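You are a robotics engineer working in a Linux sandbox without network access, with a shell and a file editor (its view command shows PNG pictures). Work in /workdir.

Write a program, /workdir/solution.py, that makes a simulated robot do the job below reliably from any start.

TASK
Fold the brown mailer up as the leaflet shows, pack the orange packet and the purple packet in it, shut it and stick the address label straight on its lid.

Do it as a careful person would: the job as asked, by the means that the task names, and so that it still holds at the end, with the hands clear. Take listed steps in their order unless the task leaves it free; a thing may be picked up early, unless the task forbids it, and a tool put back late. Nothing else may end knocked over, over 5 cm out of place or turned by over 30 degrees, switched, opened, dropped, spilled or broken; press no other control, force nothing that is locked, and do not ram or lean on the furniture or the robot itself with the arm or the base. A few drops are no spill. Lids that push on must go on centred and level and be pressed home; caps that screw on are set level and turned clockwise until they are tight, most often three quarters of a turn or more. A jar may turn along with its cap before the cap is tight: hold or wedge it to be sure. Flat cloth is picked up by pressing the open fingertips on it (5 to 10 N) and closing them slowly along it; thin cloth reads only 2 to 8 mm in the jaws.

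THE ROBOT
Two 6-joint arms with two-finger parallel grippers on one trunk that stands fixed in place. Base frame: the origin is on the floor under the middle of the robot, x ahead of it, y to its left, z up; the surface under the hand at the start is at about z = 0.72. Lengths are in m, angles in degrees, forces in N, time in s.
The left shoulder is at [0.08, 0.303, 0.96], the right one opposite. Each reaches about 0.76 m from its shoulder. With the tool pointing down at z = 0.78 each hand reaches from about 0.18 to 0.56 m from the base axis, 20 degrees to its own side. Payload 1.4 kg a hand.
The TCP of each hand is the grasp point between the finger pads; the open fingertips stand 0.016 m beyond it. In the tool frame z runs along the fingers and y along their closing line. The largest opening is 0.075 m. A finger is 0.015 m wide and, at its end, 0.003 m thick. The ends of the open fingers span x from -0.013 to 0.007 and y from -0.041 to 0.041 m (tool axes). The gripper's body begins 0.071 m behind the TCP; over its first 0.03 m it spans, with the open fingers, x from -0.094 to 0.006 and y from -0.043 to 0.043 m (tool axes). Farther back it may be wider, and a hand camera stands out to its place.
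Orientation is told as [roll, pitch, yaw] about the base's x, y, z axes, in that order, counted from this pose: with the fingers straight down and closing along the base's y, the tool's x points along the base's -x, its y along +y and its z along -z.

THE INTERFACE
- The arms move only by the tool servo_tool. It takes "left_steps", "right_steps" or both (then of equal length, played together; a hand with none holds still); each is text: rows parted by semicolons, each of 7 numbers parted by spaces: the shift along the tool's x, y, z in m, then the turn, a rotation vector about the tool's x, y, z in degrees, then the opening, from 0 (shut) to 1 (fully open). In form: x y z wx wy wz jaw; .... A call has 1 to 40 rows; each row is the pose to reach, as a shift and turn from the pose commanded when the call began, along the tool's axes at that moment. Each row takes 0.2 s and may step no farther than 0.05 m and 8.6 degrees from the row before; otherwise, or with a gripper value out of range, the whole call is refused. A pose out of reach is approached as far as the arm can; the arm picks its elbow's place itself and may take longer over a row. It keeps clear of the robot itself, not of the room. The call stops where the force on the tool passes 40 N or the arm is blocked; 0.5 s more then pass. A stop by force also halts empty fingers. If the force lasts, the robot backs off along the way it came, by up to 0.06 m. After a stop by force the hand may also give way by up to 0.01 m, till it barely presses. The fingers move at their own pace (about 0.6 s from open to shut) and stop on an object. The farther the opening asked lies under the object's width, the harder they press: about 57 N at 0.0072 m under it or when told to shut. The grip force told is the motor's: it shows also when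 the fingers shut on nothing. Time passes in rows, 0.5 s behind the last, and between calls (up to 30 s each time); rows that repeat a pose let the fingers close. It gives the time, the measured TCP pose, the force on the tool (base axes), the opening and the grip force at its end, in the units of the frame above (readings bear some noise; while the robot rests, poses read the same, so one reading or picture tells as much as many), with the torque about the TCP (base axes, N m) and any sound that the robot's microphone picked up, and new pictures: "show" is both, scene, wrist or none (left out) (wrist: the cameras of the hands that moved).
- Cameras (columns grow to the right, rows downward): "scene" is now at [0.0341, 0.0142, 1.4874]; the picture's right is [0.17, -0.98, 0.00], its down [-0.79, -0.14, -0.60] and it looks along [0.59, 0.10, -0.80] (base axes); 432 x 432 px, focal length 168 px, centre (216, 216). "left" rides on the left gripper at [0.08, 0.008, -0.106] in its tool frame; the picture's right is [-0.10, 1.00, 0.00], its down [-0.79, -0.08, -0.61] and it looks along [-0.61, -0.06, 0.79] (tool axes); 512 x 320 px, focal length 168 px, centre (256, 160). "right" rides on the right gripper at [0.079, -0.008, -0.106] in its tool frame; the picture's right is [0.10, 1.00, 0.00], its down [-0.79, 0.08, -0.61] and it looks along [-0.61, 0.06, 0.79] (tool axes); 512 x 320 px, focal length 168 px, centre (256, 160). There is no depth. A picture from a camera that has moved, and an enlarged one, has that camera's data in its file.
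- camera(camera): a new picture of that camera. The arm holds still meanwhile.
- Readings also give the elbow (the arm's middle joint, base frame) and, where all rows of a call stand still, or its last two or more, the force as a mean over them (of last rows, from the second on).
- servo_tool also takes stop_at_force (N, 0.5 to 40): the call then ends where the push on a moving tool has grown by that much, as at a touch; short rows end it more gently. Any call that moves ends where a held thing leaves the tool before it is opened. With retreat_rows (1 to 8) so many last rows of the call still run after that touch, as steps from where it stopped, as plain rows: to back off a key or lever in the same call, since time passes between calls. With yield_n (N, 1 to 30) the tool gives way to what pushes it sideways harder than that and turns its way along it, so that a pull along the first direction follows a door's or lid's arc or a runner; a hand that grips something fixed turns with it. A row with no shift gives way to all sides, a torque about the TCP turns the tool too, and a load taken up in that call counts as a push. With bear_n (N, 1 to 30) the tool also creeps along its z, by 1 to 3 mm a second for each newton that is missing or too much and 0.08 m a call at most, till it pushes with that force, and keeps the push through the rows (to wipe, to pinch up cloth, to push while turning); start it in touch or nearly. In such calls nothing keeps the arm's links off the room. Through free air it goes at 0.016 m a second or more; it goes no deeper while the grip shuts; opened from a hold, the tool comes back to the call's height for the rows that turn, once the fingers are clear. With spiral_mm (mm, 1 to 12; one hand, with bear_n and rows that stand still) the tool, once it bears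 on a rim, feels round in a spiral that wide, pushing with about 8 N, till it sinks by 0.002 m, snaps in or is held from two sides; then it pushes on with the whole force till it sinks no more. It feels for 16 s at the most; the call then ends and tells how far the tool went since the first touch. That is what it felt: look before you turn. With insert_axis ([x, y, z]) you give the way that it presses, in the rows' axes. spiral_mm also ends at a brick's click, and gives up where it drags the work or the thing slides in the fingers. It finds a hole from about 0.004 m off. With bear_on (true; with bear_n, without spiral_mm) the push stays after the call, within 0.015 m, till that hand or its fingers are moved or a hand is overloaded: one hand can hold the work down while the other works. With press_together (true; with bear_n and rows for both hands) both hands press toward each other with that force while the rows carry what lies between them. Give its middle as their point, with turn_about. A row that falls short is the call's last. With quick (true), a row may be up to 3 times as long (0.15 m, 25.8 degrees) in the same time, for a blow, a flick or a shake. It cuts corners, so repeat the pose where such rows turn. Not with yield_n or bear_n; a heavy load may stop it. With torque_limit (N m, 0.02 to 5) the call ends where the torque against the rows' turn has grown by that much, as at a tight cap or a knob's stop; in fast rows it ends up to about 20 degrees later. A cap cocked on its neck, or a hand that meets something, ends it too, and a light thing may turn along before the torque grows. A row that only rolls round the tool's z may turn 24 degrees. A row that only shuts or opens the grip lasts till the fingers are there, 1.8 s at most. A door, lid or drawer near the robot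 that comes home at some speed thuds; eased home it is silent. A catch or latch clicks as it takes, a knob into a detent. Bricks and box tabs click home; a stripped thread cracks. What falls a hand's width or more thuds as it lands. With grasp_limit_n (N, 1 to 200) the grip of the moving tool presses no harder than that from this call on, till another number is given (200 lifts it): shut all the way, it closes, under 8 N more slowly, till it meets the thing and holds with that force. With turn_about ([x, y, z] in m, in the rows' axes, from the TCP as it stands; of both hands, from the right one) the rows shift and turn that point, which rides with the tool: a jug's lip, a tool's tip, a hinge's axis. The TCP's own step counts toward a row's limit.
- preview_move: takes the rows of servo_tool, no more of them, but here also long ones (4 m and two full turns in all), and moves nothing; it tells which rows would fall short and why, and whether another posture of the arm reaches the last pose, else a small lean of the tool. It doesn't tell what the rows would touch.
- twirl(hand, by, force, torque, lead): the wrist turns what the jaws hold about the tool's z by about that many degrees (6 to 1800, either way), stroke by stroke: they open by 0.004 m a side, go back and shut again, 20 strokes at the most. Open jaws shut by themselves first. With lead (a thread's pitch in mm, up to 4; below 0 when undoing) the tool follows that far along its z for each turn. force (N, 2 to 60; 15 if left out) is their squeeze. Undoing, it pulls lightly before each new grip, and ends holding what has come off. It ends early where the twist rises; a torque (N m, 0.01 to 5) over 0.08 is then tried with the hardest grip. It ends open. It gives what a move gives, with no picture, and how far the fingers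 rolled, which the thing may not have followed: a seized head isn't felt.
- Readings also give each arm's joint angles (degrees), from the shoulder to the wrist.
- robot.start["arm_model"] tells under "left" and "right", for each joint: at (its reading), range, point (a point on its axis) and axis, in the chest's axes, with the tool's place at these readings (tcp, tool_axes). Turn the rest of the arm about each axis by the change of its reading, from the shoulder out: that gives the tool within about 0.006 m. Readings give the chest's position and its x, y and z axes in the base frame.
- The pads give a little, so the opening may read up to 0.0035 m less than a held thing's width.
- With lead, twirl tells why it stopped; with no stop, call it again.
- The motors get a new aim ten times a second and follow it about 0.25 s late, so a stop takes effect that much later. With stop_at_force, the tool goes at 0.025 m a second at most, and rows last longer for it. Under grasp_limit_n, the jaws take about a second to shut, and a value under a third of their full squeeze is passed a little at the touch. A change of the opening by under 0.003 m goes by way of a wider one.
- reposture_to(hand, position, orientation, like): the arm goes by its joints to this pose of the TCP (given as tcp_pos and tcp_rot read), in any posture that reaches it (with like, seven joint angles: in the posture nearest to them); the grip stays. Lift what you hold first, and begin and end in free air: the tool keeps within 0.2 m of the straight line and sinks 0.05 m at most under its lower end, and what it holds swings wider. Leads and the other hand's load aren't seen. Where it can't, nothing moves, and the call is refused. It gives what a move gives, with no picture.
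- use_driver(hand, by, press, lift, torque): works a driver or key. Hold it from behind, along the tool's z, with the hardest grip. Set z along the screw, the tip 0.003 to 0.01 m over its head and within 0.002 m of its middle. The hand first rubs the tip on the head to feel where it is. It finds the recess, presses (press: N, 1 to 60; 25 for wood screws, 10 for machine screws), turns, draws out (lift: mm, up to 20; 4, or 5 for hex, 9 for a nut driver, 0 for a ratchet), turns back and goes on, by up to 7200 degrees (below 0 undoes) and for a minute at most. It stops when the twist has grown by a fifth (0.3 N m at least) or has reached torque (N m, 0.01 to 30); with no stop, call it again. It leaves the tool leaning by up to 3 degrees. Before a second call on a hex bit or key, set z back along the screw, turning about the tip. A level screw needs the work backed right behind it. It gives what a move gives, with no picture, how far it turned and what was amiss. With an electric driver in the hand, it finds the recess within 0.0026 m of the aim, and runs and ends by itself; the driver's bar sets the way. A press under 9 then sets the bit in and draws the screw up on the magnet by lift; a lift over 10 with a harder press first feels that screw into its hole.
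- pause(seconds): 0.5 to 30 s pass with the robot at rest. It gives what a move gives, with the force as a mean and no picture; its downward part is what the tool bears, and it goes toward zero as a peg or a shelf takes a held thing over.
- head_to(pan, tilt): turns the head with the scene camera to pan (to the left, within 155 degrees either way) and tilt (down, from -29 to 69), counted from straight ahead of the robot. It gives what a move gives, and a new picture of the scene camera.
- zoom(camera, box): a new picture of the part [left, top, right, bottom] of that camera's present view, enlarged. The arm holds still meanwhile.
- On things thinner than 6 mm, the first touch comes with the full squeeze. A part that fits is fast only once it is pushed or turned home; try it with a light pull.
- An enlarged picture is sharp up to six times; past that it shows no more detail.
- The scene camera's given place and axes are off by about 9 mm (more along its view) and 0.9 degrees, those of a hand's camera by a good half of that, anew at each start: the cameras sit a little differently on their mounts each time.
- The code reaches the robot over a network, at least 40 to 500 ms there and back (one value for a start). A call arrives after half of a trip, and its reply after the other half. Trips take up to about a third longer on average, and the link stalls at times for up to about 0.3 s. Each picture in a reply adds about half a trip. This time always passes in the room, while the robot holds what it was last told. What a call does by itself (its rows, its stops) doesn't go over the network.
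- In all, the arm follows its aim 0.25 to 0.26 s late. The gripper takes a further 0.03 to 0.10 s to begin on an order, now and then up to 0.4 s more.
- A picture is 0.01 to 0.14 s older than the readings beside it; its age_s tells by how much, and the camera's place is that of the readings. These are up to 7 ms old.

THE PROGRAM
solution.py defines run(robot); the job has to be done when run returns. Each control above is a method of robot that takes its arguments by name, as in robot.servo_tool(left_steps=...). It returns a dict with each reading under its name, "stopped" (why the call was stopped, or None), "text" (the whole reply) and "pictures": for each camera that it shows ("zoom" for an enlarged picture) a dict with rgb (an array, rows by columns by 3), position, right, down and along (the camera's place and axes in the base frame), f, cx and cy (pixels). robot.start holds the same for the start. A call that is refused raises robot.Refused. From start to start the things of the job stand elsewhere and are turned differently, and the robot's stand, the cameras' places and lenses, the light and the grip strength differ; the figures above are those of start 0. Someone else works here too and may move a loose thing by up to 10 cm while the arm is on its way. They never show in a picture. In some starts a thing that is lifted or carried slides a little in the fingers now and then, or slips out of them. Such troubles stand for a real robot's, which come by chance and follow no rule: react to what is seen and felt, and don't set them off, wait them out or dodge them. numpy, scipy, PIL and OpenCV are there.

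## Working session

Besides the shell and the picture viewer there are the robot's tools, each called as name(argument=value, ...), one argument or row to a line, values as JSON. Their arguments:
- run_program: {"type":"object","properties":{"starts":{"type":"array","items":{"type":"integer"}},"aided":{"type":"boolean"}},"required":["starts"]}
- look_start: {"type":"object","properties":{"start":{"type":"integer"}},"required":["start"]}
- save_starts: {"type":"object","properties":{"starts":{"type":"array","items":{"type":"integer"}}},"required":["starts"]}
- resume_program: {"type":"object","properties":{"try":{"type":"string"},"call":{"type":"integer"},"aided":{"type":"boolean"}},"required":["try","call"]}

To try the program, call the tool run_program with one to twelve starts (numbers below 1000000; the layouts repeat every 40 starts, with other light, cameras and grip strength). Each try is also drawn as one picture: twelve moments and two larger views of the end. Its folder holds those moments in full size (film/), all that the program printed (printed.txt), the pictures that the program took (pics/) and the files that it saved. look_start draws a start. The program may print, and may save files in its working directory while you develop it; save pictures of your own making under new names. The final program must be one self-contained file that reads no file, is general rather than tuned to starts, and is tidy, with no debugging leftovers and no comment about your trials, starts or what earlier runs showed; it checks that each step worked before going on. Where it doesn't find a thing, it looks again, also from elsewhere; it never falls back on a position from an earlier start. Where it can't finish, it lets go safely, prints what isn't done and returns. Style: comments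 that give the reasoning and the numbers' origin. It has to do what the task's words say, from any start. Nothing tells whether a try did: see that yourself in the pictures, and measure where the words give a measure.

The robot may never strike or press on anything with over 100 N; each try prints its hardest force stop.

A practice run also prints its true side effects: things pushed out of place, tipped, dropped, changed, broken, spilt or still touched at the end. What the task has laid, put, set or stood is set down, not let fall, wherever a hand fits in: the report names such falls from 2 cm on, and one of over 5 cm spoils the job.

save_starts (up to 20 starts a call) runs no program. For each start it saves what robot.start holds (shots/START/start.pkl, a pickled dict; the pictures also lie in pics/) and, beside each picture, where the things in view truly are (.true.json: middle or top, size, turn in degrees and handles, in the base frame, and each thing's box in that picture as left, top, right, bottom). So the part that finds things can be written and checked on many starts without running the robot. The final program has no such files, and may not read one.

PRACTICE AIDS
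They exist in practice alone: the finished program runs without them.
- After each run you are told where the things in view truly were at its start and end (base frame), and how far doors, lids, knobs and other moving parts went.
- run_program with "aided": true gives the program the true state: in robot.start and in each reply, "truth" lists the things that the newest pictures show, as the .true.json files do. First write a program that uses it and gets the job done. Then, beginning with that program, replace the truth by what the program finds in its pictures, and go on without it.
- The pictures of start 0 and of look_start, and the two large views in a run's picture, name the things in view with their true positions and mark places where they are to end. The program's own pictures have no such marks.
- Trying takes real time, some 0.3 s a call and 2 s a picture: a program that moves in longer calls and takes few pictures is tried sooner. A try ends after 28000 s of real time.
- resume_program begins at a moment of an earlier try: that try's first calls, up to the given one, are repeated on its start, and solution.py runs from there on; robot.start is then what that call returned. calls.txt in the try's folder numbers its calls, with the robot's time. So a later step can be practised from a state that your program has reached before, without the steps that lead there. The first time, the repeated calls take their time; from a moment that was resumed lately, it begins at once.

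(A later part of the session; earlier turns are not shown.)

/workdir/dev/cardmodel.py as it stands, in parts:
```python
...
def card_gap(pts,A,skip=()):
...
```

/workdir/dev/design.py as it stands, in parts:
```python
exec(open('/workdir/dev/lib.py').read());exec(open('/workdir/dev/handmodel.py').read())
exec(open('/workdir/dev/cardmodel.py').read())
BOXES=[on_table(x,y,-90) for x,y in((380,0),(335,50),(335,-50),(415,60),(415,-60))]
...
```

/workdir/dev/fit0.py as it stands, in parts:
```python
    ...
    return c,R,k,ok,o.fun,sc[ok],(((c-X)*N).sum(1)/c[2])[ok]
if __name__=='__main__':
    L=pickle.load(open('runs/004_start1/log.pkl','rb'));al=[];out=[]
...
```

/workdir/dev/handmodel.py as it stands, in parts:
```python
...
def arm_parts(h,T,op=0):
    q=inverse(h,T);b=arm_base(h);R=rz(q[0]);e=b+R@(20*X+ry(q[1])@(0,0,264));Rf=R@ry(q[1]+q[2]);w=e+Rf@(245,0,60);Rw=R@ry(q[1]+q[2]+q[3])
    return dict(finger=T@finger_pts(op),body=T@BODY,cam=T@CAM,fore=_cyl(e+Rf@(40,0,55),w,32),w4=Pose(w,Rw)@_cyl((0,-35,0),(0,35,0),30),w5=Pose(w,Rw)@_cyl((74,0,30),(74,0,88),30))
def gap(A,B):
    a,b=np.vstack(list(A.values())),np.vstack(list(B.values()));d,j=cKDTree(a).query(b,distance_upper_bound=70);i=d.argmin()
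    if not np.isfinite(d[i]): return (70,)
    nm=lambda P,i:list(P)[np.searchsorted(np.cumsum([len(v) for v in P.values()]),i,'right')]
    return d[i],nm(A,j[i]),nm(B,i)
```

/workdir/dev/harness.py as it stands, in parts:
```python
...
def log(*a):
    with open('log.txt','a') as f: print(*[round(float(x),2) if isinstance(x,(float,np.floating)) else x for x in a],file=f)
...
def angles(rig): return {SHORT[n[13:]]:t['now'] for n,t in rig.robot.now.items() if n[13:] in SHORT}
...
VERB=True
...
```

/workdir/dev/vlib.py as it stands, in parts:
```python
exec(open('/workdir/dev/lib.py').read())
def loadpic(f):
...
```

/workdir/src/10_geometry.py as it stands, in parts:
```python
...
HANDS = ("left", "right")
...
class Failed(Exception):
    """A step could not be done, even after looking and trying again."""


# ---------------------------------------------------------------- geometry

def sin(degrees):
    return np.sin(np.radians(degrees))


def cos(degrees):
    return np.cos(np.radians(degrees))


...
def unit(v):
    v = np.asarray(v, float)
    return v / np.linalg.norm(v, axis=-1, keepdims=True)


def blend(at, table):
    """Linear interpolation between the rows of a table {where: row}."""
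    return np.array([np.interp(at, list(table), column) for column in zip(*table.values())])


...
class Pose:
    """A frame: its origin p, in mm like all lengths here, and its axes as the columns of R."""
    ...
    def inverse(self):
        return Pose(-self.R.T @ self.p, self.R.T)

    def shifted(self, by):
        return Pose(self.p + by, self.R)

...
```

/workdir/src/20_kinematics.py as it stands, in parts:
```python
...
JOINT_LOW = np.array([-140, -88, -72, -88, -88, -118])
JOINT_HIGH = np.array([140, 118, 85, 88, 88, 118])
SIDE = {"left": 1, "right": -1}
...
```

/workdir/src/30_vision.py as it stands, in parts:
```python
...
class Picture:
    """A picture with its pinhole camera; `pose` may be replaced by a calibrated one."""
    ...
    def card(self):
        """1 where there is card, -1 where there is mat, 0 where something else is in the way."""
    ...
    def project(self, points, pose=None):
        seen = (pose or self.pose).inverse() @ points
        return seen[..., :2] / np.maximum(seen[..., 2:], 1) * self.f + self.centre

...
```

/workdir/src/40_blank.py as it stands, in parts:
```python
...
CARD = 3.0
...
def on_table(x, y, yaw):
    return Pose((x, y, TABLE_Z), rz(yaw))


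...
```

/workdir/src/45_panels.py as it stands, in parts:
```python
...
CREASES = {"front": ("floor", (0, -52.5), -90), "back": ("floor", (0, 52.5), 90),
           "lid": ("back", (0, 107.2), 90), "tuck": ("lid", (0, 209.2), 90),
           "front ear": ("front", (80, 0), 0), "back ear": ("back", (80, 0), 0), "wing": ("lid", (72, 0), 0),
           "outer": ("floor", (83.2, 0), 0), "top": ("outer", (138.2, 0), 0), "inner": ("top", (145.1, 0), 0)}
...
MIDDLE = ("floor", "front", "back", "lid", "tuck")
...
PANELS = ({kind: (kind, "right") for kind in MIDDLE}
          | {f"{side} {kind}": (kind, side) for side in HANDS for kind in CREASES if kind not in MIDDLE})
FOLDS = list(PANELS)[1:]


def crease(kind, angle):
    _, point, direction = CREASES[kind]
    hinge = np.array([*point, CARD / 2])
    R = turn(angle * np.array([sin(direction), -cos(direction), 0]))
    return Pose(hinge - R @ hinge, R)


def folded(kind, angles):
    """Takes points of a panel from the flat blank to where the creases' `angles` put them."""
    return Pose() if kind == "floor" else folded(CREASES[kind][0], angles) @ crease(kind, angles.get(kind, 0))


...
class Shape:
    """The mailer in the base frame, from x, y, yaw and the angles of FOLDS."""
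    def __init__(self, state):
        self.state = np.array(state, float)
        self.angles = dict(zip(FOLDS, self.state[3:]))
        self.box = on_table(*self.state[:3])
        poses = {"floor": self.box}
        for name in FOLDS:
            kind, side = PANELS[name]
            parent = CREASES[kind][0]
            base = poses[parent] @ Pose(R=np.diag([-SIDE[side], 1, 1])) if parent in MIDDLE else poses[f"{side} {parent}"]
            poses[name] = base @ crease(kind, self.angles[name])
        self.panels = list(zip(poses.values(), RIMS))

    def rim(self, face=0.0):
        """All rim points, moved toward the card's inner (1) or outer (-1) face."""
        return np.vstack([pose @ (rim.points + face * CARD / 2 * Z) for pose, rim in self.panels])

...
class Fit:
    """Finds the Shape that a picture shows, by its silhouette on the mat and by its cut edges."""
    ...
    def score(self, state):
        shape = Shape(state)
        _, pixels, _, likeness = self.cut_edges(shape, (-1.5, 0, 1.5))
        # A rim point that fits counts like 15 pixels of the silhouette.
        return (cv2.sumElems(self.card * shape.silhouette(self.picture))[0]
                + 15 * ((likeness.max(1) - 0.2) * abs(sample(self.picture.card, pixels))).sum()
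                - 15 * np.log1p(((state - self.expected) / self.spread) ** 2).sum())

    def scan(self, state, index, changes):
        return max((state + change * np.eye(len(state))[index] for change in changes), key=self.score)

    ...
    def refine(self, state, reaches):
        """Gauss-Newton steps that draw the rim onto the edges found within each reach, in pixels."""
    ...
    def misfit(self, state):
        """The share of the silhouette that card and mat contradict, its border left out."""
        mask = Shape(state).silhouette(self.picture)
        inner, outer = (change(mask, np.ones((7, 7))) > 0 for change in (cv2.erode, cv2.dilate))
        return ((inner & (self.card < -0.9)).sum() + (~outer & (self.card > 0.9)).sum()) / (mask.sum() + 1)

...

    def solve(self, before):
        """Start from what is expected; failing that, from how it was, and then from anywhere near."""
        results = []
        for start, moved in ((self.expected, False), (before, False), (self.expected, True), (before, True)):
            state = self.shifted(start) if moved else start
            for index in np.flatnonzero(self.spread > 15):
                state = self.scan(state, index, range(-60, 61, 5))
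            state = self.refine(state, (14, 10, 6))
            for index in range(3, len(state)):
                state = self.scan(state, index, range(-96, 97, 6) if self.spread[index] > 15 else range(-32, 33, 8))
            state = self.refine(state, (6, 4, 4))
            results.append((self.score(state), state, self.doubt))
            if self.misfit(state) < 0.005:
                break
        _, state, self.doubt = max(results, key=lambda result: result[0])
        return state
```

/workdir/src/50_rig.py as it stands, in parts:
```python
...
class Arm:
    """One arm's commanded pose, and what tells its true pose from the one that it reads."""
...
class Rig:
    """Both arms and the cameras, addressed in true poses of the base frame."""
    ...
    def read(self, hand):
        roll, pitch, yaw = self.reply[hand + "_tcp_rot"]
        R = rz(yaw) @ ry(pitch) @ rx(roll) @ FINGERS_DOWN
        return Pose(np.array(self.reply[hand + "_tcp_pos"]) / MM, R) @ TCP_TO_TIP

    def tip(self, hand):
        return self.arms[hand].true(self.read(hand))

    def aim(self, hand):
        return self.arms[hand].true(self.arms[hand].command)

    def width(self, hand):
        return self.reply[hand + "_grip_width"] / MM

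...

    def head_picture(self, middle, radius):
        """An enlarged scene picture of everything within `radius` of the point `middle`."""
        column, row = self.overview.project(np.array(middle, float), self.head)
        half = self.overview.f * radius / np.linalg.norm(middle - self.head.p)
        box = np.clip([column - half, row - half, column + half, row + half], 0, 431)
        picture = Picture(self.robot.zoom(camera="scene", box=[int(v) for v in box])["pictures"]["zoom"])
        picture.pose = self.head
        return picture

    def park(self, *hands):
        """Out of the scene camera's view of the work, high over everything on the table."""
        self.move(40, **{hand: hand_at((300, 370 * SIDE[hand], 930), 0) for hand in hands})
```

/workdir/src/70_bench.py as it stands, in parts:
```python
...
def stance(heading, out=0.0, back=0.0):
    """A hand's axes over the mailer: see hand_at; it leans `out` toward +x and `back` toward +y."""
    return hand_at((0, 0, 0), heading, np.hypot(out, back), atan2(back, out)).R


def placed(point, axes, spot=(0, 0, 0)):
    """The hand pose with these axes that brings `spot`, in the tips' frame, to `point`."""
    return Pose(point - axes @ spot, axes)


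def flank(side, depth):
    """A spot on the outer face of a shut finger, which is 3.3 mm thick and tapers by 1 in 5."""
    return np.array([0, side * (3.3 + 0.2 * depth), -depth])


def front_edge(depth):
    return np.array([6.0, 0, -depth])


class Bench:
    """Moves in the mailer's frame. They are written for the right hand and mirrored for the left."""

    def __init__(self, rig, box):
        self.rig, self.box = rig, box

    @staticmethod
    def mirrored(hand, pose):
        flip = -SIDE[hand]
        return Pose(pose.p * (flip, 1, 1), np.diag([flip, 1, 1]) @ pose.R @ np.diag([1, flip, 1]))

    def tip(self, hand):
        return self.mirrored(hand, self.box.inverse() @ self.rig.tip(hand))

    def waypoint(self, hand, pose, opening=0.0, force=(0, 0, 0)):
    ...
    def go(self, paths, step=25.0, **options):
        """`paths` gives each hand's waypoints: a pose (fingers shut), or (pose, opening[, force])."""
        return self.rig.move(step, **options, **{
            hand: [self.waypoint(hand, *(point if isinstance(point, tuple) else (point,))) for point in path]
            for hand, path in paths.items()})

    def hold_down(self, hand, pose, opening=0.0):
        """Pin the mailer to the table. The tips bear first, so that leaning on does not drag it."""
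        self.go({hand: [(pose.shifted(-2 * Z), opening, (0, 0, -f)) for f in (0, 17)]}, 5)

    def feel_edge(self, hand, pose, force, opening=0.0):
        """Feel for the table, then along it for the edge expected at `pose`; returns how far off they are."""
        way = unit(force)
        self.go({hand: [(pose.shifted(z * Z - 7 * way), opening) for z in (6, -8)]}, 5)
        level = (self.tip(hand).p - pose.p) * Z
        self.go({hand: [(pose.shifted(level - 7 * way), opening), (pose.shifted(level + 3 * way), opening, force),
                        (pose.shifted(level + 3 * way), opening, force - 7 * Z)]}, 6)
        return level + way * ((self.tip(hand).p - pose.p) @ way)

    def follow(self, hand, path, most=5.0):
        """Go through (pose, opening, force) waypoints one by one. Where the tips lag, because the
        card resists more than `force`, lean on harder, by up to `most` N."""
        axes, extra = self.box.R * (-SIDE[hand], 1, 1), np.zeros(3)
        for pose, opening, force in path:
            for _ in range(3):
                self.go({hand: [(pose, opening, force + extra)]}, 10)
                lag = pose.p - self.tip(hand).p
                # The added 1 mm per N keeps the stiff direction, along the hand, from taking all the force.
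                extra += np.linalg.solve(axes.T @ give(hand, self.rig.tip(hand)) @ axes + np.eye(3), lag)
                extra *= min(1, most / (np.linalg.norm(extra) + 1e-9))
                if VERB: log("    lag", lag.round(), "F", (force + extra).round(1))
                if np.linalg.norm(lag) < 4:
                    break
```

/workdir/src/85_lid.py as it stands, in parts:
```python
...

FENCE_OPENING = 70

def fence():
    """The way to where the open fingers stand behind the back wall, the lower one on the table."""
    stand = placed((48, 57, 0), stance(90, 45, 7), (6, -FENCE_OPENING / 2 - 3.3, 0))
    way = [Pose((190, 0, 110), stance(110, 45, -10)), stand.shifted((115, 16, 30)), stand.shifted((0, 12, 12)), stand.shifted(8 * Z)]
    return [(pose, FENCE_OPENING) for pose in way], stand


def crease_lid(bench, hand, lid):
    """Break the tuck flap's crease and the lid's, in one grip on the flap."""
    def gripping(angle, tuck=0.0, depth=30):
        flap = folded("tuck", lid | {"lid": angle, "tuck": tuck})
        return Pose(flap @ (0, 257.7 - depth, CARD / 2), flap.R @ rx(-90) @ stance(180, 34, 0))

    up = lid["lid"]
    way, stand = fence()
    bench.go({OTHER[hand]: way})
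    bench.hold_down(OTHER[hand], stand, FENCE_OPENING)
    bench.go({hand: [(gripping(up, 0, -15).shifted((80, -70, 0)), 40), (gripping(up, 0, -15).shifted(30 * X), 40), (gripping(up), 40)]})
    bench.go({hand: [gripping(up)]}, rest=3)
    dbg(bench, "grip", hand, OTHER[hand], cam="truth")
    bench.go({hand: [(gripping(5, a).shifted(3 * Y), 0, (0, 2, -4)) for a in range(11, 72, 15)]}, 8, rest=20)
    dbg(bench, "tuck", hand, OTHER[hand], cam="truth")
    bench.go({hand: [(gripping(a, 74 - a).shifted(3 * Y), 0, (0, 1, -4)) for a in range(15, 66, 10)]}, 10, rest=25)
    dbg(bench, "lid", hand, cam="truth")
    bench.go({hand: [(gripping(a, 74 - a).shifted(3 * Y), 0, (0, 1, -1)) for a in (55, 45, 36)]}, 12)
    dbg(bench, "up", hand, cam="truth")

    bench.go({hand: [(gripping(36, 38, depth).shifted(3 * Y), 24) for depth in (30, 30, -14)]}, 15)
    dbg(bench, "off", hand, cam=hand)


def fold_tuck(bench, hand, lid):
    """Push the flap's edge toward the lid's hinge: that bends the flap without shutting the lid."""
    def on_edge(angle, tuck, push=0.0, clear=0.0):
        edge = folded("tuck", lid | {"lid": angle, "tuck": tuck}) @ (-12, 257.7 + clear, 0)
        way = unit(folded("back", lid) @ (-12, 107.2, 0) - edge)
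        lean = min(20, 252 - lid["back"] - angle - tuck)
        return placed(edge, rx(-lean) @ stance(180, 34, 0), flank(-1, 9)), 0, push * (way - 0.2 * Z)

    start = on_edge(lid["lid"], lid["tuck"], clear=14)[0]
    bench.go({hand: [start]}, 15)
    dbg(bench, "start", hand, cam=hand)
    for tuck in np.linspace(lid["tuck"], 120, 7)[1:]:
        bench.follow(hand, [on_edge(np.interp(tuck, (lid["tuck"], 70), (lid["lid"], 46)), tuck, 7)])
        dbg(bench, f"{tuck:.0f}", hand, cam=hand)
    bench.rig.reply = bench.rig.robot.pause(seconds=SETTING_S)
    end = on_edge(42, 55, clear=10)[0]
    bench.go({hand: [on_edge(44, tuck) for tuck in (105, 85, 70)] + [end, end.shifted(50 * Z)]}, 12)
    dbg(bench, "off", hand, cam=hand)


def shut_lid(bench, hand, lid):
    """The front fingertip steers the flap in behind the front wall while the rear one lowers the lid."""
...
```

View /tmp/m.png

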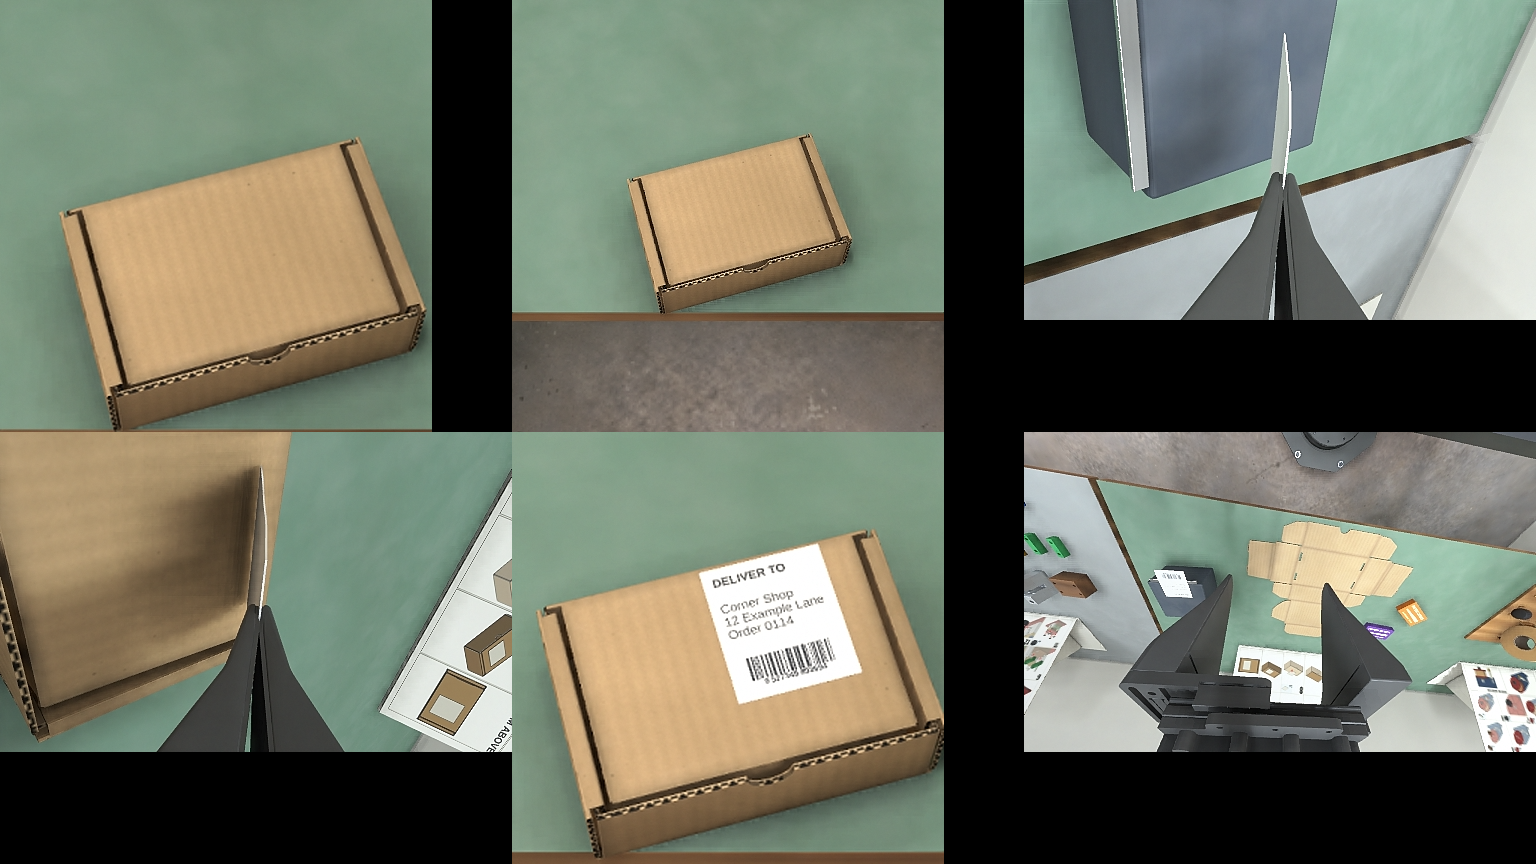

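```bash
cd /workdir; python3 - <<'E'
s=open('src/45_panels.py').read()
s=s.replace('''FOLDS = list(PANELS)[1:]
''','''FOLDS = list(PANELS)[1:]


def panel_name(kind, side):
    return kind if kind in MIDDLE else f"{side} {kind}"


PARENT = {name: panel_name(CREASES[kind][0], side) for name, (kind, side) in PANELS.items() if name in FOLDS}
''')
s=s.replace('''            parent = CREASES[kind][0]
            base = poses[parent] @ Pose(R=np.diag([-SIDE[side], 1, 1])) if parent in MIDDLE else poses[f"{side} {parent}"]
            poses[name] = base @ crease(kind, self.angles[name])
''','''            mirror = Pose(R=np.diag([-SIDE[side] if PARENT[name] in MIDDLE else 1, 1, 1]))
            poses[name] = poses[PARENT[name]] @ mirror @ crease(kind, self.angles[name])
''')
a=s.index('    def solve(')
s=s[:a]+'''    def solve(self, likely, before):
        """Start from what is likely; failing that, from how it was, and then from anywhere near."""
        results = []
        for start, moved in ((likely, False), (before, False), (likely, True), (before, True)):
            state = self.shifted(start) if moved else start
            for index in np.flatnonzero(self.spread > 15):
                state = self.scan(state, index, range(-60, 61, 5))
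            state = self.refine(state, (14, 10, 6))
            for index in 3 + np.flatnonzero(self.spread[3:] > 1):
                state = self.scan(state, index, range(-96, 97, 6) if self.spread[index] > 15 else range(-32, 33, 8))
            state = self.refine(state, (6, 4, 4))
            results.append((self.score(state), state, self.doubt))
            if self.misfit(state) < 0.006:
                break
        _, state, self.doubt = max(results, key=lambda result: result[0])
        return state


'''
open('src/45_panels.py','w').write(s)
s=open('src/10_geometry.py').read()
s=s.replace('''trying again."""
''','''trying again."""


def attempts(count, complaint):
    """For loops that are left once their step has worked: running out of tries is a failure."""
    yield from range(count)
    raise Failed(complaint)
''')
open('src/10_geometry.py','w').write(s)
s=open('src/70_bench.py').read()
a=s.index('class Bench');b=s.index('    @staticmethod')
s=s[:a]+'''ASIDE = Pose((170, -35, 120), stance(135, 30, -12))     # where a hand waits, out of the camera's way


class Bench:
    """The mailer as last seen, and moves in its frame. These are written for the right hand and
    the right side of the mailer, and mirrored for the left."""

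    def __init__(self, rig, box, table):
        self.rig, self.box, self.table = rig, box, table
        self.angles = dict.fromkeys(FOLDS, 0.0)
        self.beliefs = dict.fromkeys(FOLDS, (0.0, FIRM))
        self.ways_out = {}

    def side(self, hand):
        """The angles of the middle panels and of those on this hand's side, by kind."""
        return {kind: self.angles[panel_name(kind, hand)] for kind in CREASES}

    def look(self, hand="right", bent=None):
        """Measure the mailer's place and angles; `bent` tells where the last step should have left creases."""
        bent = {panel_name(kind, hand): angle for kind, angle in (bent or {}).items()}
        lifted = set(bent)
        for name in FOLDS:
            if PARENT[name] in lifted and self.beliefs[name] == (0.0, FIRM):
                lifted.add(name)
                self.beliefs[name] = 0.0, FRESH
        self.beliefs |= {name: (angle, UNKNOWN) for name, angle in bent.items()}
        place = [*self.box.p[:2], self.box.yaw]
        expected, spread = np.array([(value, 10) for value in place] + list(self.beliefs.values())).T
        likely, before = (np.array(place + list(angles.values())) for angles in (self.angles | bent, self.angles))
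        picture = self.rig.head_picture(np.vstack([Shape(likely).rim(), Shape(before).rim()]), 40)
        fit = Fit(picture, self.table.card_on_mat(picture), expected, spread)
        shape = Shape(fit.solve(likely, before))
        self.box, self.angles = shape.box, shape.angles
        self.beliefs |= {name: (shape.angles[name], LOOSE) for name in FOLDS if self.beliefs[name][1] > FRESH}
        return self.side(hand)

'''+s[b:]
s=s.replace('''ASIDE = Pose''','''# How far, in degrees, a crease may be from where it is believed to be: lying flat or locked,
# lifted with its parent but never bent, bent earlier, and just worked on.
FIRM, FRESH, LOOSE, UNKNOWN = 0.3, 3, 5, 30
ASIDE = Pose''')
a=s.index('    def hold_down');b=s.index('    def feel_edge')
s=s[:a]+'''    def hold_down(self, hand, pose, opening=0.0, way=None):
        """Pin the mailer to the table. The tips bear first, so that leaning on does not drag it."""
        way = [(point, opening) for point in (ASIDE, *(way or [pose.shifted(85 * Z)]), pose.shifted(9 * Z))]
        self.go({hand: way})
        self.go({hand: [(pose.shifted(-2 * Z), opening, (0, 0, -f)) for f in (0, 17)]}, 5)
        self.ways_out[hand] = way[-2::-1]

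    def let_go(self, hand):
        if hand in self.ways_out:
            self.go({hand: [(self.tip(hand).shifted(3 * Z), self.rig.arms[hand].opening), *self.ways_out.pop(hand)]})

'''+s[b:]
s=s.replace('''                if VERB: log("    lag", lag.round(), "F", (force + extra).round(1))\n''','')
open('src/70_bench.py','w').write(s)
s=open('src/50_rig.py').read()
a=s.index('    def head_picture');b=s.index('    def park')
s=s[:a]+'''    def head_picture(self, points, margin):
        """An enlarged scene picture of these points and of `margin` mm around them."""
        points = np.reshape(points, (-1, 3))
        pixels = self.overview.project(points, self.head)
        middle = (pixels.min(0) + pixels.max(0)) / 2
        half = np.ptp(pixels, axis=0).max() / 2 + self.overview.f * margin / np.linalg.norm(points[0] - self.head.p)
        box = np.clip(np.r_[middle - half, middle + half], 0, len(self.overview.rgb) - 1)
        picture = Picture(self.robot.zoom(camera="scene", box=[int(v) for v in box])["pictures"]["zoom"])
        picture.pose = self.head
        return picture

    def wait(self, seconds):
        self.reply = self.robot.pause(seconds=seconds)

'''+s[b:]
open('src/50_rig.py','w').write(s)
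E
cat > src/72_walls.py <<'E'
# ------------------------------------------------------ front and back walls
# Card springs back: a crease keeps only a share of the bend that it was given. It is not
# springy at the end, though, and stays wherever it is left within 20 degrees under that set.

KEPT = 0.59                         # the share of its bend that a crease keeps...
SETTING_S = 8                       # ...after it has been held bent for this long
OVERBEND = 89 / KEPT
OTHER = {"left": "right", "right": "left"}
ON_FLOOR = Pose((30, 10, CARD), stance(180, 34, -12))               # holds the floor, clear of lid and walls
ON_INNER_WALL = Pose((152, 0, CARD), stance(180, 42, 0)), 60        # holds a flat side, clear of the swinging lid


def pinch_up(bench, hand, lean):
    """Lift the flat front wall with one hand: one finger pins the floor behind the crease, the
    other closes on the wall's edge 65 mm away, and the hand rocks back on the first finger."""
    def rocked(angle, width):
        return placed((50, -42, CARD), stance(180, 8, angle), (0, -width / 2, 0))

    press, span, wide = (0, 0, -14), 65, 74
    start, end = rocked(-3, wide), rocked(lean / 2, span)
    bench.go({hand: [(start.shifted(z * Z), wide) for z in (30, 8)]})
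    bench.go({hand: [(start.shifted(-2 * Z), wide), (start.shifted(-2 * Z), wide, press)]}, 5)
    bench.go({hand: [(rocked(-3, span), span - 20, press)]}, rest=3, grasp_limit_n=14)
    bench.go({hand: [(rocked(a, span - a / 10), span - 20, press) for a in np.linspace(-3, lean, 6)[1:]]})
    bench.go({hand: [(end, span - 20, press), (end, wide), (end, wide), (rocked(lean / 3, wide).shifted(10 * Z), wide)]})
    bench.go({hand: [(start.shifted((60, 0, 60)), wide)]}, grasp_limit_n=200)


def press_over(bench, hand, goal, way):
    """Press a leaning wall down until the tips are at `goal`. Its ears meet the flat side
    panels at 142 degrees and have to bend back from there on, which takes 10 to 20 N."""
    force = 7.0
    for _ in range(8):
        bench.go({hand: [(goal, 0, force * unit(0.3 * way - Z))]}, 8, rest=5)
        lag = (bench.tip(hand) @ front_edge(0) - goal @ front_edge(0))[2]
        if lag < 0.7 or force >= 24:
            break
        force = min(force + max(lag, 2), 24)
    bench.rig.wait(SETTING_S)


def push_front_wall(bench, hand, rest, most):
    def on_wall(angle):
        depth = np.interp(angle, (18, 55, 105, 150), (18, 14, 13, 10))
        wall, axes = folded("front", {"front": angle}), stance(180, 28, np.interp(angle, (60, 105, 150), (-14, 0, -8)))
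        if angle < 102:
            return placed(wall @ (40, -107.2, 0), axes, flank(-1, depth))
        return placed(wall @ (40, depth - 107.2, 0), axes, flank(-1, 0) + (angle > 135) * front_edge(0))

    start = on_wall(max(rest, 18)).shifted(-12 * Y)
    bench.go({hand: [start.shifted(50 * Z), start]})
    path = [(on_wall(a), 0, 3 * np.array((0, sin(max(a, 80)), cos(max(a, 80))))) for a in np.arange(140, rest, -14)[::-1]]
    bench.go({hand: path[:-2]}, 8)
    bench.follow(hand, path[-2:])
    press_over(bench, hand, on_wall(most), Y)
    bench.go({hand: [on_wall(120), on_wall(95), on_wall(70), on_wall(70).shifted(50 * Z), ASIDE]}, 20)


def raise_front_wall(bench, hand="right"):
    for attempt in attempts(7, "the front wall does not lift"):
        if bench.angles["front"] > 15:
            break
        pinch_up(bench, hand, 33 if attempt else 24)
        bench.look(hand, {"front": 18})
    bench.hold_down(OTHER[hand], Pose((50, 34, CARD), stance(180, 40, -3)), 36)
    most, rest = OVERBEND, bench.look()["front"]
    for _ in attempts(3, "the front wall does not stay up"):
        push_front_wall(bench, hand, rest, most)
        rest = bench.look(hand, {"front": 89})["front"]
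        if rest > 85:
            break
        most += min((88 - rest) / KEPT, 7)
    bench.let_go(OTHER[hand])


def on_wing_edge(angle, depth, clear=0.0, sag=0.0):
    """The fingers at the wing's far edge, by which the lid and the back wall are lifted as one."""
    wing = folded("wing", {"back": angle, "lid": sag})
    axes = stance(*blend(angle, {8: (70, -5, -30), 22: (75, 0, -42), 32: (78, 5, -42), 55: (80, 10, -30), 100: (85, 12, -5)}))
    if angle > 90:
        return placed(wing @ (86, 198 - depth, -clear), axes, front_edge(0))
    return placed(wing @ (86, 198 + clear, 0), axes, front_edge(depth))


def lift_back_wall(bench, hand):
    """No finger gets under flat card, but its edge rises with a fingertip that pushes against it."""
    way, start = unit((-0.34, -0.94, 0)), on_wing_edge(0, 0, 8)
    bench.go({hand: [start.shifted((20, -20, 60)), start.shifted(12 * Z)]})
    level = bench.feel_edge(hand, on_wing_edge(0, 0), 8 * way)
    bench.go({hand: [(on_wing_edge(a, 0, sag=min(a, 15)).shifted(level), 0, f * way)
                     for a, f in ((0, 8), (8, 8), (16, 7), (24, 6), (32, 5), (42, 4), (52, 3))]}, 12, rest=10)
    bench.go({hand: [on_wing_edge(50, 0, 15), on_wing_edge(30, 0, 20)]})


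def swing_back_wall(bench, hand, rest):
    bench.go({hand: [on_wing_edge(rest, 0, 20), on_wing_edge(rest, 30, 12), on_wing_edge(rest, 30)]}, 15)
    bench.go({hand: [(on_wing_edge(a, np.interp(a, (rest, 90), (30, 22)), sag=7), 0, -1.5 * Y)
                     for a in np.linspace(rest, 140, 10)]}, 8)
    bench.rig.wait(SETTING_S)
    bench.go({hand: [*(on_wing_edge(a, 22) for a in (125, 110, 95, 80, 70)), on_wing_edge(70, 0).shifted(70 * X)]})


def on_back_wall(angle, force=0.0):
    axes = stance(*blend(angle, {65: (90, 48, 15), 90: (90, 45, 8), 130: (90, 25, -5)}))
    pose = placed(folded("back", {"back": angle}) @ (55, 97, 0), axes, front_edge(0))
    return pose, 0, force * np.array((0, -sin(angle), cos(angle)))


def push_back_wall(bench, hand, rest, most):
    behind = on_back_wall(min(rest, 82) - 12)[0]
    way = [Pose((175, 70, 100), behind.R), behind.shifted((90, 18, 25)), behind]
    bench.go({hand: way})
    bench.go({hand: [on_back_wall(a, 3) for a in np.arange(min(most, 136), rest, -14)[::-1]]}, 8)
    if most > 136:
        press_over(bench, hand, on_back_wall(most)[0], -Y)
    bench.go({hand: [on_back_wall(a) for a in np.arange(most - 20, 80, -20)] + way[::-1]}, 15)


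def raise_back_wall(bench, hand="right"):
    holder = OTHER[hand]
    bench.hold_down(holder, Pose((40, -12, CARD), stance(195, 16, -2)))
    bench.look()
    for _ in attempts(7, "the back wall does not lift"):
        if bench.angles["back"] > 14:
            break
        lift_back_wall(bench, hand)
        bench.look(hand, {"back": 22})
    bench.let_go(holder)
    bench.hold_down(holder, *ON_INNER_WALL)
    most, rest = OVERBEND, bench.look()["back"]
    for _ in attempts(4, "the back wall does not swing up"):
        if rest > 62:
            break
        swing_back_wall(bench, hand, rest)
        rest = bench.look(hand, {"back": 78})["back"]
    for _ in attempts(4, "the back wall does not stay up"):
        if rest > 85:
            break
        push_back_wall(bench, hand, rest, most)
        rest = bench.look(hand, {"back": 89})["back"]
        most += min((88 - rest) / KEPT, 7)
    bench.go({hand: [ASIDE]})


E
cat > src/74_ears.py <<'E'
# -------------------------------------------------------------------- ears

# Strokes that turn an ear in: by its angle, the stance in which only the fingertips touch the card.
EAR_STROKES = {
    "back ear": [{-40: (90, 45, 10), 0: (90, 45, 10), 40: (88, 50, 5), 70: (82, 56, -8), 110: (80, 60, -16)},
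                 {25: (180, 42, -26), 90: (180, 42, -26), 154: (190, 42, -20)}],
    "front ear": [{-40: (180, 20, -24), 0: (180, 20, -24), 45: (180, 38, -14), 90: (165, 44, -10), 154: (145, 46, -4)}]}


def turn_ear(bench, hand, ear):
    """The tip pushes low on the ear; higher up it would tip the wall over instead."""
    side = 1 if ear == "back ear" else -1

    def on_ear(angle, force=0.0):
        along, inward = np.array([(cos(angle), -side * sin(angle), 0), (-sin(angle), -side * cos(angle), 0)])
        height = np.interp(angle, (40, 75, 140), (8, 20, 15))
        return Pose((80, side * 52.5, height) + 36 * along - 5 * inward, stance(*blend(angle, stroke))), 0, force * inward

    for stroke in EAR_STROKES[ear]:
        first, last = min(stroke), max(stroke)
        start = on_ear(first)[0]
        bench.go({hand: [start.shifted((50, -30 * side, 40)), start.shifted((35, 0, 5)), start]})
        bench.go({hand: [on_ear(a, 3 if a < 60 else 2) for a in range(first + 25, last, 18)]}, 8)
        bench.follow(hand, [on_ear(last, 2)])
        bench.rig.wait(SETTING_S if last > 150 else 2)
        end = on_ear(0.45 * last - 10)[0]
        bench.go({hand: [on_ear(a * last) for a in (0.85, 0.7, 0.55)] + [end, end.shifted((50, 0, 50))]}, 15)


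def turn_ears(bench, hand):
    if OTHER[hand] not in bench.ways_out:
        bench.let_go(hand)
        bench.hold_down(OTHER[hand], ON_FLOOR)
        bench.look()
    for _ in attempts(4, f"the {hand} ears do not stay turned in"):
        ears = [ear for ear in EAR_STROKES if bench.side(hand)[ear] < 78]
        if not ears:
            break
        for ear in ears:
            turn_ear(bench, hand, ear)
        bench.go({hand: [ASIDE]})
        bench.look(hand, dict.fromkeys(ears, 90))


E
cat > src/76_sides.py <<'E'
# -------------------------------------------------------------- side walls

def side_panel(outer, bend):
    """The inner wall's pose; `bend` is that of the two creases at the wall's top together."""
    top = min(0.8 * bend, 80)
    return folded("inner", {"outer": outer, "top": top, "inner": bend - top})


def lift_inner_wall(bench, hand):
    """Push on the flat side's free edge and carry it up in an arc, which breaks the top crease."""
    def on_edge(outer, bend, clear=0.0):
        axes = stance(90, np.interp(outer + bend, (0, 50), (-3, -32)), -20)
        return placed(side_panel(outer, bend) @ (197.7 + clear, 0, 0), axes, flank(1, 0))

    for _ in range(5):
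        bench.go({hand: [on_edge(0, 0, 9).shifted(z * Z) for z in (50, 12)]})
        level = bench.feel_edge(hand, on_edge(0, 0), -5 * X)
        bench.go({hand: [(on_edge(o, b).shifted(level), 0, -f * X) for o, b, f in (
            (0, 0, 5.5), (3, 10, 5.5), (6, 20, 5.5), (8, 30, 7), (8, 45, 7), (8, 58, 5))]}, 10, rest=10)
        # A tip that has slipped off the edge has run on to where it was aimed.
        if np.linalg.norm(bench.rig.tip(hand).p - bench.rig.aim(hand).p) > 5:
            break
    bench.go({hand: [on_edge(8, 58, 15)]})


def carry_side_up(bench, hand):
    """Take the lifted inner wall in the jaws, and pull the outer wall upright by it."""
    def astride(bend, depth, opening, clear=0.0):
        """The outer finger's pad on the free edge, `depth` up from its tip."""
        return placed(side_panel(0, bend) @ (197.7 + clear, 0, 0), stance(90, 0, -20), (0, -opening / 2, -depth)), opening

    def gripping(outer, bend, depth=20):
        axes = stance(90, 90 - outer - bend, -20 - outer / 9)
        return placed(side_panel(outer, bend) @ (197.7, 0, CARD / 2), axes, (0, 0, -depth))

    bench.go({hand: [astride(40, 0, 50, 25), astride(18, 14, 70, 10)]})
    bench.go({hand: [(*astride(b, 14, w), -2 * X) for b, w in ((18, 66), (32, 60), (46, 50), (60, 40), (75, 26))]
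              + [astride(90, 20, 10)]}, 8)
    bench.go({hand: [gripping(0, 90)]}, rest=3)
    end = gripping(0, 90)
    if bench.rig.width(hand) > 1:
        # Standing the wall on the table tells how deep it sits in the jaws.
        bench.go({hand: [end.shifted(-12 * Z)]}, 6)
        depth = 18 + end.p[2] - bench.tip(hand).p[2]
        bench.go({hand: [(gripping(o, 90 - 0.88 * o, depth), 0, 3 * np.array((-sin(o), 0, cos(o))))
                         for o in range(15, 91, 15)]}, 8, rest=15)
        end = gripping(45, 45, depth)
        bench.go({hand: [gripping(68, 32, depth), end]}, 12)
    bench.go({hand: [(end, 20), (end, 20), (end.shifted(35 * Z), 20), ASIDE.shifted(20 * Z)]}, 12)


def raise_side(bench, hand):
    if OTHER[hand] not in bench.ways_out:
        bench.let_go(hand)
        bench.hold_down(OTHER[hand], ON_FLOOR)
        bench.look()
    side = bench.side(hand)
    for _ in attempts(5, f"the {hand} side wall does not come up"):
        if side["outer"] > 28:
            break
        if side["top"] + side["inner"] < 18:
            lift_inner_wall(bench, hand)
        carry_side_up(bench, hand)
        side = bench.look(hand, {"outer": 48, "top": 36, "inner": 3})


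def right_walls(bench, hand):
    """The side only rolls over ears that stand level, and only past a wing that is behind it."""
    def at_front(y, z):
        return Pose((68, y, z), stance(180, 35, -12))

    def at_wing(y):
        return placed((108, y, 130), stance(150, 20, -35), flank(-1, 0))

    high = ASIDE.shifted(20 * Z)
    for attempt in range(4):
        side = bench.side(hand)
        wing = folded("wing", side) @ (108, 180, CARD)
        if side["front"] < 85 - attempt:
            bench.go({hand: [at_front(-95, 110), at_front(-95, 42)]})
            bench.go({hand: [(at_front(-56, 42), 0, 2 * Y)] * 2 + [at_front(-95, 42)]}, 8)
            bench.go({hand: [at_front(-95, 110), high]})
        elif side["back"] > 83 and wing[1] > 51:
            break
        if side["back"] <= 83:
            push_back_wall(bench, hand, side["back"], 98)
            bench.go({hand: [high]})
        elif wing[1] <= 51:
            bench.go({hand: [at_wing(10), at_wing(30)]})
            bench.go({hand: [at_wing(52 + 2 * attempt)] * 2 + [at_wing(20)]}, 5)
            bench.go({hand: [high]})
        bench.look(hand, {"front": 88, "back": 86})


def roll_over(bench, hand):
    """Roll the side over the ears and work its tabs into their slots; tells whether they clicked."""
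    def on_inner(outer, bend, out, opening=0.0):
        """The inner finger's tip on the inner wall's outer face, 10 mm from its free edge."""
        side = np.interp(outer + bend, (150, 210), (3.3, 0))
        return placed(side_panel(outer, bend) @ (187.7, -12, 0), stance(90, out, -33), (0, opening / 2 + side, 0))

    def astride(opening):
        """The outer pad where the outer wall's face belongs."""
        return Pose((84.7 - opening / 2, y, z - 3), stance(90, 0, -33))

    def inner_only(out, opening, force):
        return placed((74.8, y, z - 2), stance(90, out, -33), (0, opening / 2, 0)), opening, (force, 0, -force)

    clicks, start = bench.rig.clicks, on_inner(45, 45, 12).shifted(25 * X)
    bench.go({hand: [start.shifted(35 * Z), start]})
    bench.go({hand: [(on_inner(o, b, out, w), w, -2 * X) for o, b, out, w in (
        (45, 45, 12, 0), (70, 54, 12, 25), (85, 66, 18, 58), (90, 84, 24, 74))]}, 12)
    bench.go({hand: [(on_inner(90, b, out, w), w) for b, out, w in (
        (90, 24, 60), (110, 17, 53), (135, 9, 43), (150, 4, 33))]}, 8)
    _, y, z = bench.tip(hand).p
    bench.go({hand: [(astride(24), 24)]}, 8, rest=15)
    for force in (4, 6, 8):
        # Pinched flat, the tabs hover over their slots. They drop when the outer finger lets go
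        # and the inner one drags the inner wall down.
        bench.go({hand: [astride(10)]}, 8, rest=3)
        bench.go({hand: [inner_only(0, 9, 2), inner_only(-2, 16, 4), inner_only(-4, 24, force)]}, 5, rest=2)
        bench.go({hand: [(astride(14), 16)]}, 8, rest=2)
        if bench.rig.clicks > clicks:
            break
    bench.go({hand: [(astride(10), 30)] * 2 + [(astride(10).shifted(100 * Z), 30), ASIDE.shifted(20 * Z)]}, 15)
    return bench.rig.clicks > clicks


def roll_side(bench, hand):
    locked = {"front ear": 89, "back ear": 89, "outer": 90, "top": 82, "inner": 98}
    for _ in attempts(4, f"the {hand} wall's tabs do not take"):
        right_walls(bench, hand)
        if roll_over(bench, hand):
            break
        bench.look(hand, {"outer": 52, "top": 45, "inner": 60})
    for kind, angle in locked.items():
        bench.angles[panel_name(kind, hand)], bench.beliefs[panel_name(kind, hand)] = angle, (angle, FIRM)
    bench.look()


E
cat > src/78_flaps.py <<'E'
# --------------------------------------------------------------- lid wings

def bend_wing(bench, hand, most):
    lid = bench.side(hand)

    def on_wing(angle, force=0.0):
        wing = folded("wing", lid | {"wing": angle})
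        axes = stance(*blend(angle, {-40: (150, 55, 5), 0: (150, 55, 0), 60: (150, 58, -20), 160: (150, 61, -34)}))
        return Pose(wing @ (104, 143, -4), axes), 0, force * wing.R[:, 2]

    start, end = on_wing(-45)[0], on_wing(60)[0]
    bench.go({hand: [start.shifted((70, -60, 10)), start.shifted(45 * X), start]})
    bench.go({hand: [on_wing(a, 4 if a < 60 else 3) for a in range(-20, 151, 24)]}, 8)
    bench.follow(hand, [on_wing(most, 3)])
    bench.rig.wait(SETTING_S)
    bench.go({hand: [on_wing(a) for a in (140, 115, 90)] + [end, end.shifted((50, -20, 10)), ASIDE]}, 15)


def fold_wing(bench, hand):
    held = Pose((1, -9, CARD), stance(188, 27, -5))
    for holder in HANDS:
        bench.let_go(holder)
    bench.hold_down(OTHER[hand], held, way=[held.shifted((0, -50, 80)), held.shifted((0, -10, 60))])
    bench.look()
    for attempt in attempts(3, f"the {hand} wing does not stay folded"):
        bend_wing(bench, hand, 165 + 4 * attempt)
        if bench.look(hand, {"wing": 94})["wing"] > 84:
            break
    bench.let_go(OTHER[hand])


E
python3 - <<'E'
s=open('/workdir/src/85_lid.py').read()
import re
s=re.sub(r'\n *dbg\(.*','',s)
a=s.index('FENCE_OPENING = 70');b=s.index('def crease_lid')
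s=s[:a]+'''def fence_in(bench, hand):
    """Stand the open fingers behind the back wall, the lower one on the table: the packed tray
    cannot be held down any more, and this keeps it from being pushed away."""
    stand = placed((48, 57, 0), stance(90, 45, 7), (6, -35 - 3.3, 0))
    bench.hold_down(hand, stand, 70, [stand.shifted((115, 16, 30)), stand.shifted((0, 12, 10))])


'''+s[b:]
s=s.replace('''    way, stand = fence()
    bench.go({OTHER[hand]: way})
    bench.hold_down(OTHER[hand], stand, FENCE_OPENING)
''','')
s=s.replace('''for a in (55, 45, 36)]}, 12)

''','''for a in (55, 45, 36)]}, 12)
''')
s=s.rstrip()+'''


def shut_mailer(bench, hand="right"):
    def measure(lid, tuck):
        here = bench.tip(hand)
        bench.go({hand: [Pose((here.p[0], here.p[1], max(here.p[2], 175)), here.R), ASIDE.shifted(55 * Z)]})
        return bench.look(hand, {"lid": lid, "tuck": tuck})

    fence_in(bench, OTHER[hand])
    lid = bench.look()
    for _ in attempts(3, "the lid does not fold"):
        crease_lid(bench, hand, lid)
        lid = measure(36, 26)
        if lid["lid"] > 20 and lid["tuck"] > 12:
            break
    for _ in attempts(4, "the tuck flap does not stay folded"):
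        fold_tuck(bench, hand, lid)
        lid = measure(36, 70)
        if lid["tuck"] > 55:
            break
    shut_lid(bench, hand, lid)
    bench.let_go(OTHER[hand])
    measure(92, 86)


'''
s=s.replace('''    bench.go({hand: [start]}, 15)
    for tuck''','''    bench.go({hand: [start.shifted((60, -25, 35)), start.shifted((0, -12, 15)), start]}, 15)
    for tuck''')
open('/workdir/src/85_lid.py','w').write(s)
E
cat src/85_lid.py | sed -n 1,40p >/dev/null
cat > dev/dry.py <<'E'
# ideal dry run of the folding stages: hand-hand gaps, joint room, keep-out, card gaps, swept heights
import os,sys,traceback
exec(open('/workdir/dev/lib.py').read());exec(open('/workdir/dev/handmodel.py').read());exec(open('/workdir/dev/cardmodel.py').read())
def where(): return [f'{f.name}:{f.line[:60]}' for f in traceback.extract_stack() if '/src/' in f.filename and f.name not in('move','go','send','play','follow','settle')][-1]
ROWS=[]
def _dsend(s,rows,o):
    w=where()
    for i in range(len(next(iter(rows.values())))):
        for h,p in rows.items(): s.arms[h].command=p[i][0];s.arms[h].opening=p[i][1]
        ROWS.append((w,list(rows),{h:(s.arms[h].command,s.arms[h].opening) for h in HANDS},dict(BENCH.angles)))
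    s.clicks+=1
Rig.send=_dsend;Rig.read=lambda s,h:s.arms[h].command;Rig.width=lambda s,h:2;Rig.wait=lambda s,t:None
Arm.as_read=Arm.true=lambda s,p:p
pushing=lambda h,t,f:t
_fe=Bench.feel_edge;Bench.feel_edge=lambda *a,**k:0*_fe(*a,**k)
def _look(s,hand='right',bent=None):
    s.angles|={panel_name(k,hand):v for k,v in (bent or {}).items()}
    if 'outer' in (bent or {}) and not s.__dict__.get('once'): s.once=1;s.angles|={'front':80,'back':77}
    elif 'front' in (bent or {}) and s.__dict__.get('once')==1: s.once=2;s.angles|={'back':92}
    return s.side(hand)
Bench.look=_look
def dry(box,stages):
    global BENCH
    rig=object.__new__(Rig);rig.arms={h:Arm(h) for h in HANDS};rig.clicks=0;BENCH=Bench(rig,box,None)
    for h in HANDS: rig.arms[h].command=box@Bench.mirrored(h,ASIDE)
    ROWS.clear()
    for f,*a in stages: f(BENCH,*a)
    return list(ROWS)
def report(box,rows):
    out={}
    for w,hands,st,A in rows:
        o=out.setdefault(w,{});parts={h:arm_parts(h,st[h][0],round(st[h][1])) for h in HANDS};g=gap(*parts.values())
        if g[0]<12: o['hands']=min(o.get('hands',(99,)),(round(g[0]),*g[1:]))
        A={k.replace('left','L').replace('right','R'):v for k,v in A.items()}
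        for h in hands:
            q=inverse(h,st[h][0]);m=np.minimum(q-JOINT_LOW-22*np.eye(6)[2],JOINT_HIGH-q);a=np.vstack(list(parts[h].values()))
            if m.min()<3: o[h]=min(o.get(h,(99,)),(round(m.min()),'joint',int(m.argmin())))
            if np.linalg.norm(np.maximum(0,np.c_[a[:,0]-166,abs(a[:,2]-802)-53]),axis=1).min()<8: o['bar']=h
            for k in('finger','body','cam','w4','w5'):
                c=card_gap(box.inverse()@parts[h][k],A,('floor',))
                if c[0]<3 and (k!='finger' or w.startswith(('hold','let_go','measure'))): o[k]=min(o.get(k,(99,)),(round(c[0]),h[0],c[1]))
    for w,o in out.items():
        if o: print(o,w)
ALL=[(raise_front_wall,),(raise_back_wall,),(turn_ears,'right'),(turn_ears,'left'),(raise_side,'left'),(roll_side,'left'),(raise_side,'right'),(roll_side,'right'),(fold_wing,'right'),(fold_wing,'left'),(shut_mailer,)]
if __name__=='__main__':
    B=on_table(360,0,-88);r=dry(B,ALL);print(len(r));report(B,r[::2])
E
time python3 dev/dry.py
```

```text
Traceback (most recent call last):
  File "/workdir/dev/dry.py", line 46, in <module>
    B=on_table(360,0,-88);r=dry(B,ALL);print(len(r));report(B,r[::2])
                            ~~~^^^^^^^
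  File "/workdir/dev/dry.py", line 27, in dry
    for f,*a in stages: f(BENCH,*a)
                        ~^^^^^^^^^^
  File "/workdir/src/85_lid.py", line 72, in shut_mailer
    fold_tuck(bench, hand, lid)
    ~~~~~~~~~^^^^^^^^^^^^^^^^^^
  File "/workdir/src/85_lid.py", line 37, in fold_tuck
    bench.rig.reply = bench.rig.robot.pause(seconds=SETTING_S)
                      ^^^^^^^^^^^^^^^
AttributeError: 'Rig' object has no attribute 'robot'

real	0m1.690s
user	0m1.455s
sys	0m0.234s
```

```bash
cd /workdir; sed -i 's/bench.rig.reply = bench.rig.robot.pause(seconds=SETTING_S)/bench.rig.wait(SETTING_S)/' src/85_lid.py; time python3 dev/dry.py
```

```text
1803
{'finger': (-1, 'l', 'L inner'), 'w5': (1, 'r', 'tuck'), 'body': (-1, 'l', 'L top')} hold_down:self.go({hand: [(pose.shifted(-2 * Z), opening, (0, 0, -f)) 
{'bar': 'right'} push_front_wall:bench.go({hand: [start.shifted(50 * Z), start]})
{'body': (-1, 'r', 'R wing')} press_over:bench.go({hand: [(goal, 0, force * unit(0.3 * way - Z))]}, 8
{'finger': (0, 'l', 'L inner')} let_go:self.go({hand: [(self.tip(hand).shifted(3 * Z), self.rig.arm
{'body': (-1, 'r', 'R wing')} push_back_wall:bench.go({hand: [on_back_wall(a, 3) for a in np.arange(min(m
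{'body': (-1, 'r', 'R wing')} push_back_wall:bench.go({hand: [on_back_wall(a) for a in np.arange(most - 2
{'body': (3, 'l', 'L wing')} turn_ear:bench.follow(hand, [on_ear(last, 2)])
{'body': (-1, 'l', 'L wing'), 'w5': (-1, 'l', 'tuck')} lift_inner_wall:bench.go({hand: [(on_edge(o, b).shifted(level), 0, -f * X) f
{'body': (-1, 'l', 'L wing')} carry_side_up:bench.go({hand: [(*astride(b, 14, w), -2 * X) for b, w in ((
{'body': (0, 'l', 'L wing')} carry_side_up:bench.go({hand: [end.shifted(-12 * Z)]}, 6)
{'body': (-1, 'l', 'tuck')} carry_side_up:bench.go({hand: [(gripping(o, 90 - 0.88 * o, depth), 0, 3 * 
{'body': (0, 'l', 'tuck')} carry_side_up:bench.go({hand: [gripping(68, 32, depth), end]}, 12)
{'body': (-1, 'r', 'R inner')} roll_over:bench.go({hand: [(on_inner(90, b, out, w), w) for b, out, w 
{'body': (-1, 'l', 'L inner')} roll_over:bench.go({hand: [astride(10)]}, 8, rest=3)
{'body': (-1, 'l', 'L inner')} roll_over:bench.go({hand: [inner_only(0, 9, 2), inner_only(-2, 16, 4),
{'body': (-1, 'l', 'L inner')} roll_over:bench.go({hand: [(astride(14), 16)]}, 8, rest=2)
{'body': (-1, 'l', 'L inner')} roll_over:bench.go({hand: [(astride(10), 30)] * 2 + [(astride(10).shif
{'right': (1, 'joint', 3), 'bar': 'right'} crease_lid:bench.go({hand: [(gripping(a, 74 - a).shifted(3 * Y), 0, (0,
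{'finger': (-1, 'r', 'tuck')} measure:bench.go({hand: [Pose((here.p[0], here.p[1], max(here.p[2], 
{'body': (-1, 'r', 'tuck')} fold_tuck:bench.follow(hand, [on_edge(np.interp(tuck, (lid["tuck"], 70
{'body': (-1, 'r', 'tuck')} fold_tuck:bench.go({hand: [on_edge(44, tuck) for tuck in (105, 85, 70)
{'body': (-1, 'r', 'tuck')} shut_lid:bench.go({hand: [fingers(*w)]}, 7, rest=3)
{'body': (-1, 'r', 'tuck')} shut_lid:bench.go({hand: [fingers(-86, 58, 72, 0), fingers(-86, 120, 
real	0m14.183s
user	0m14.263s
sys	0m0.112s
```

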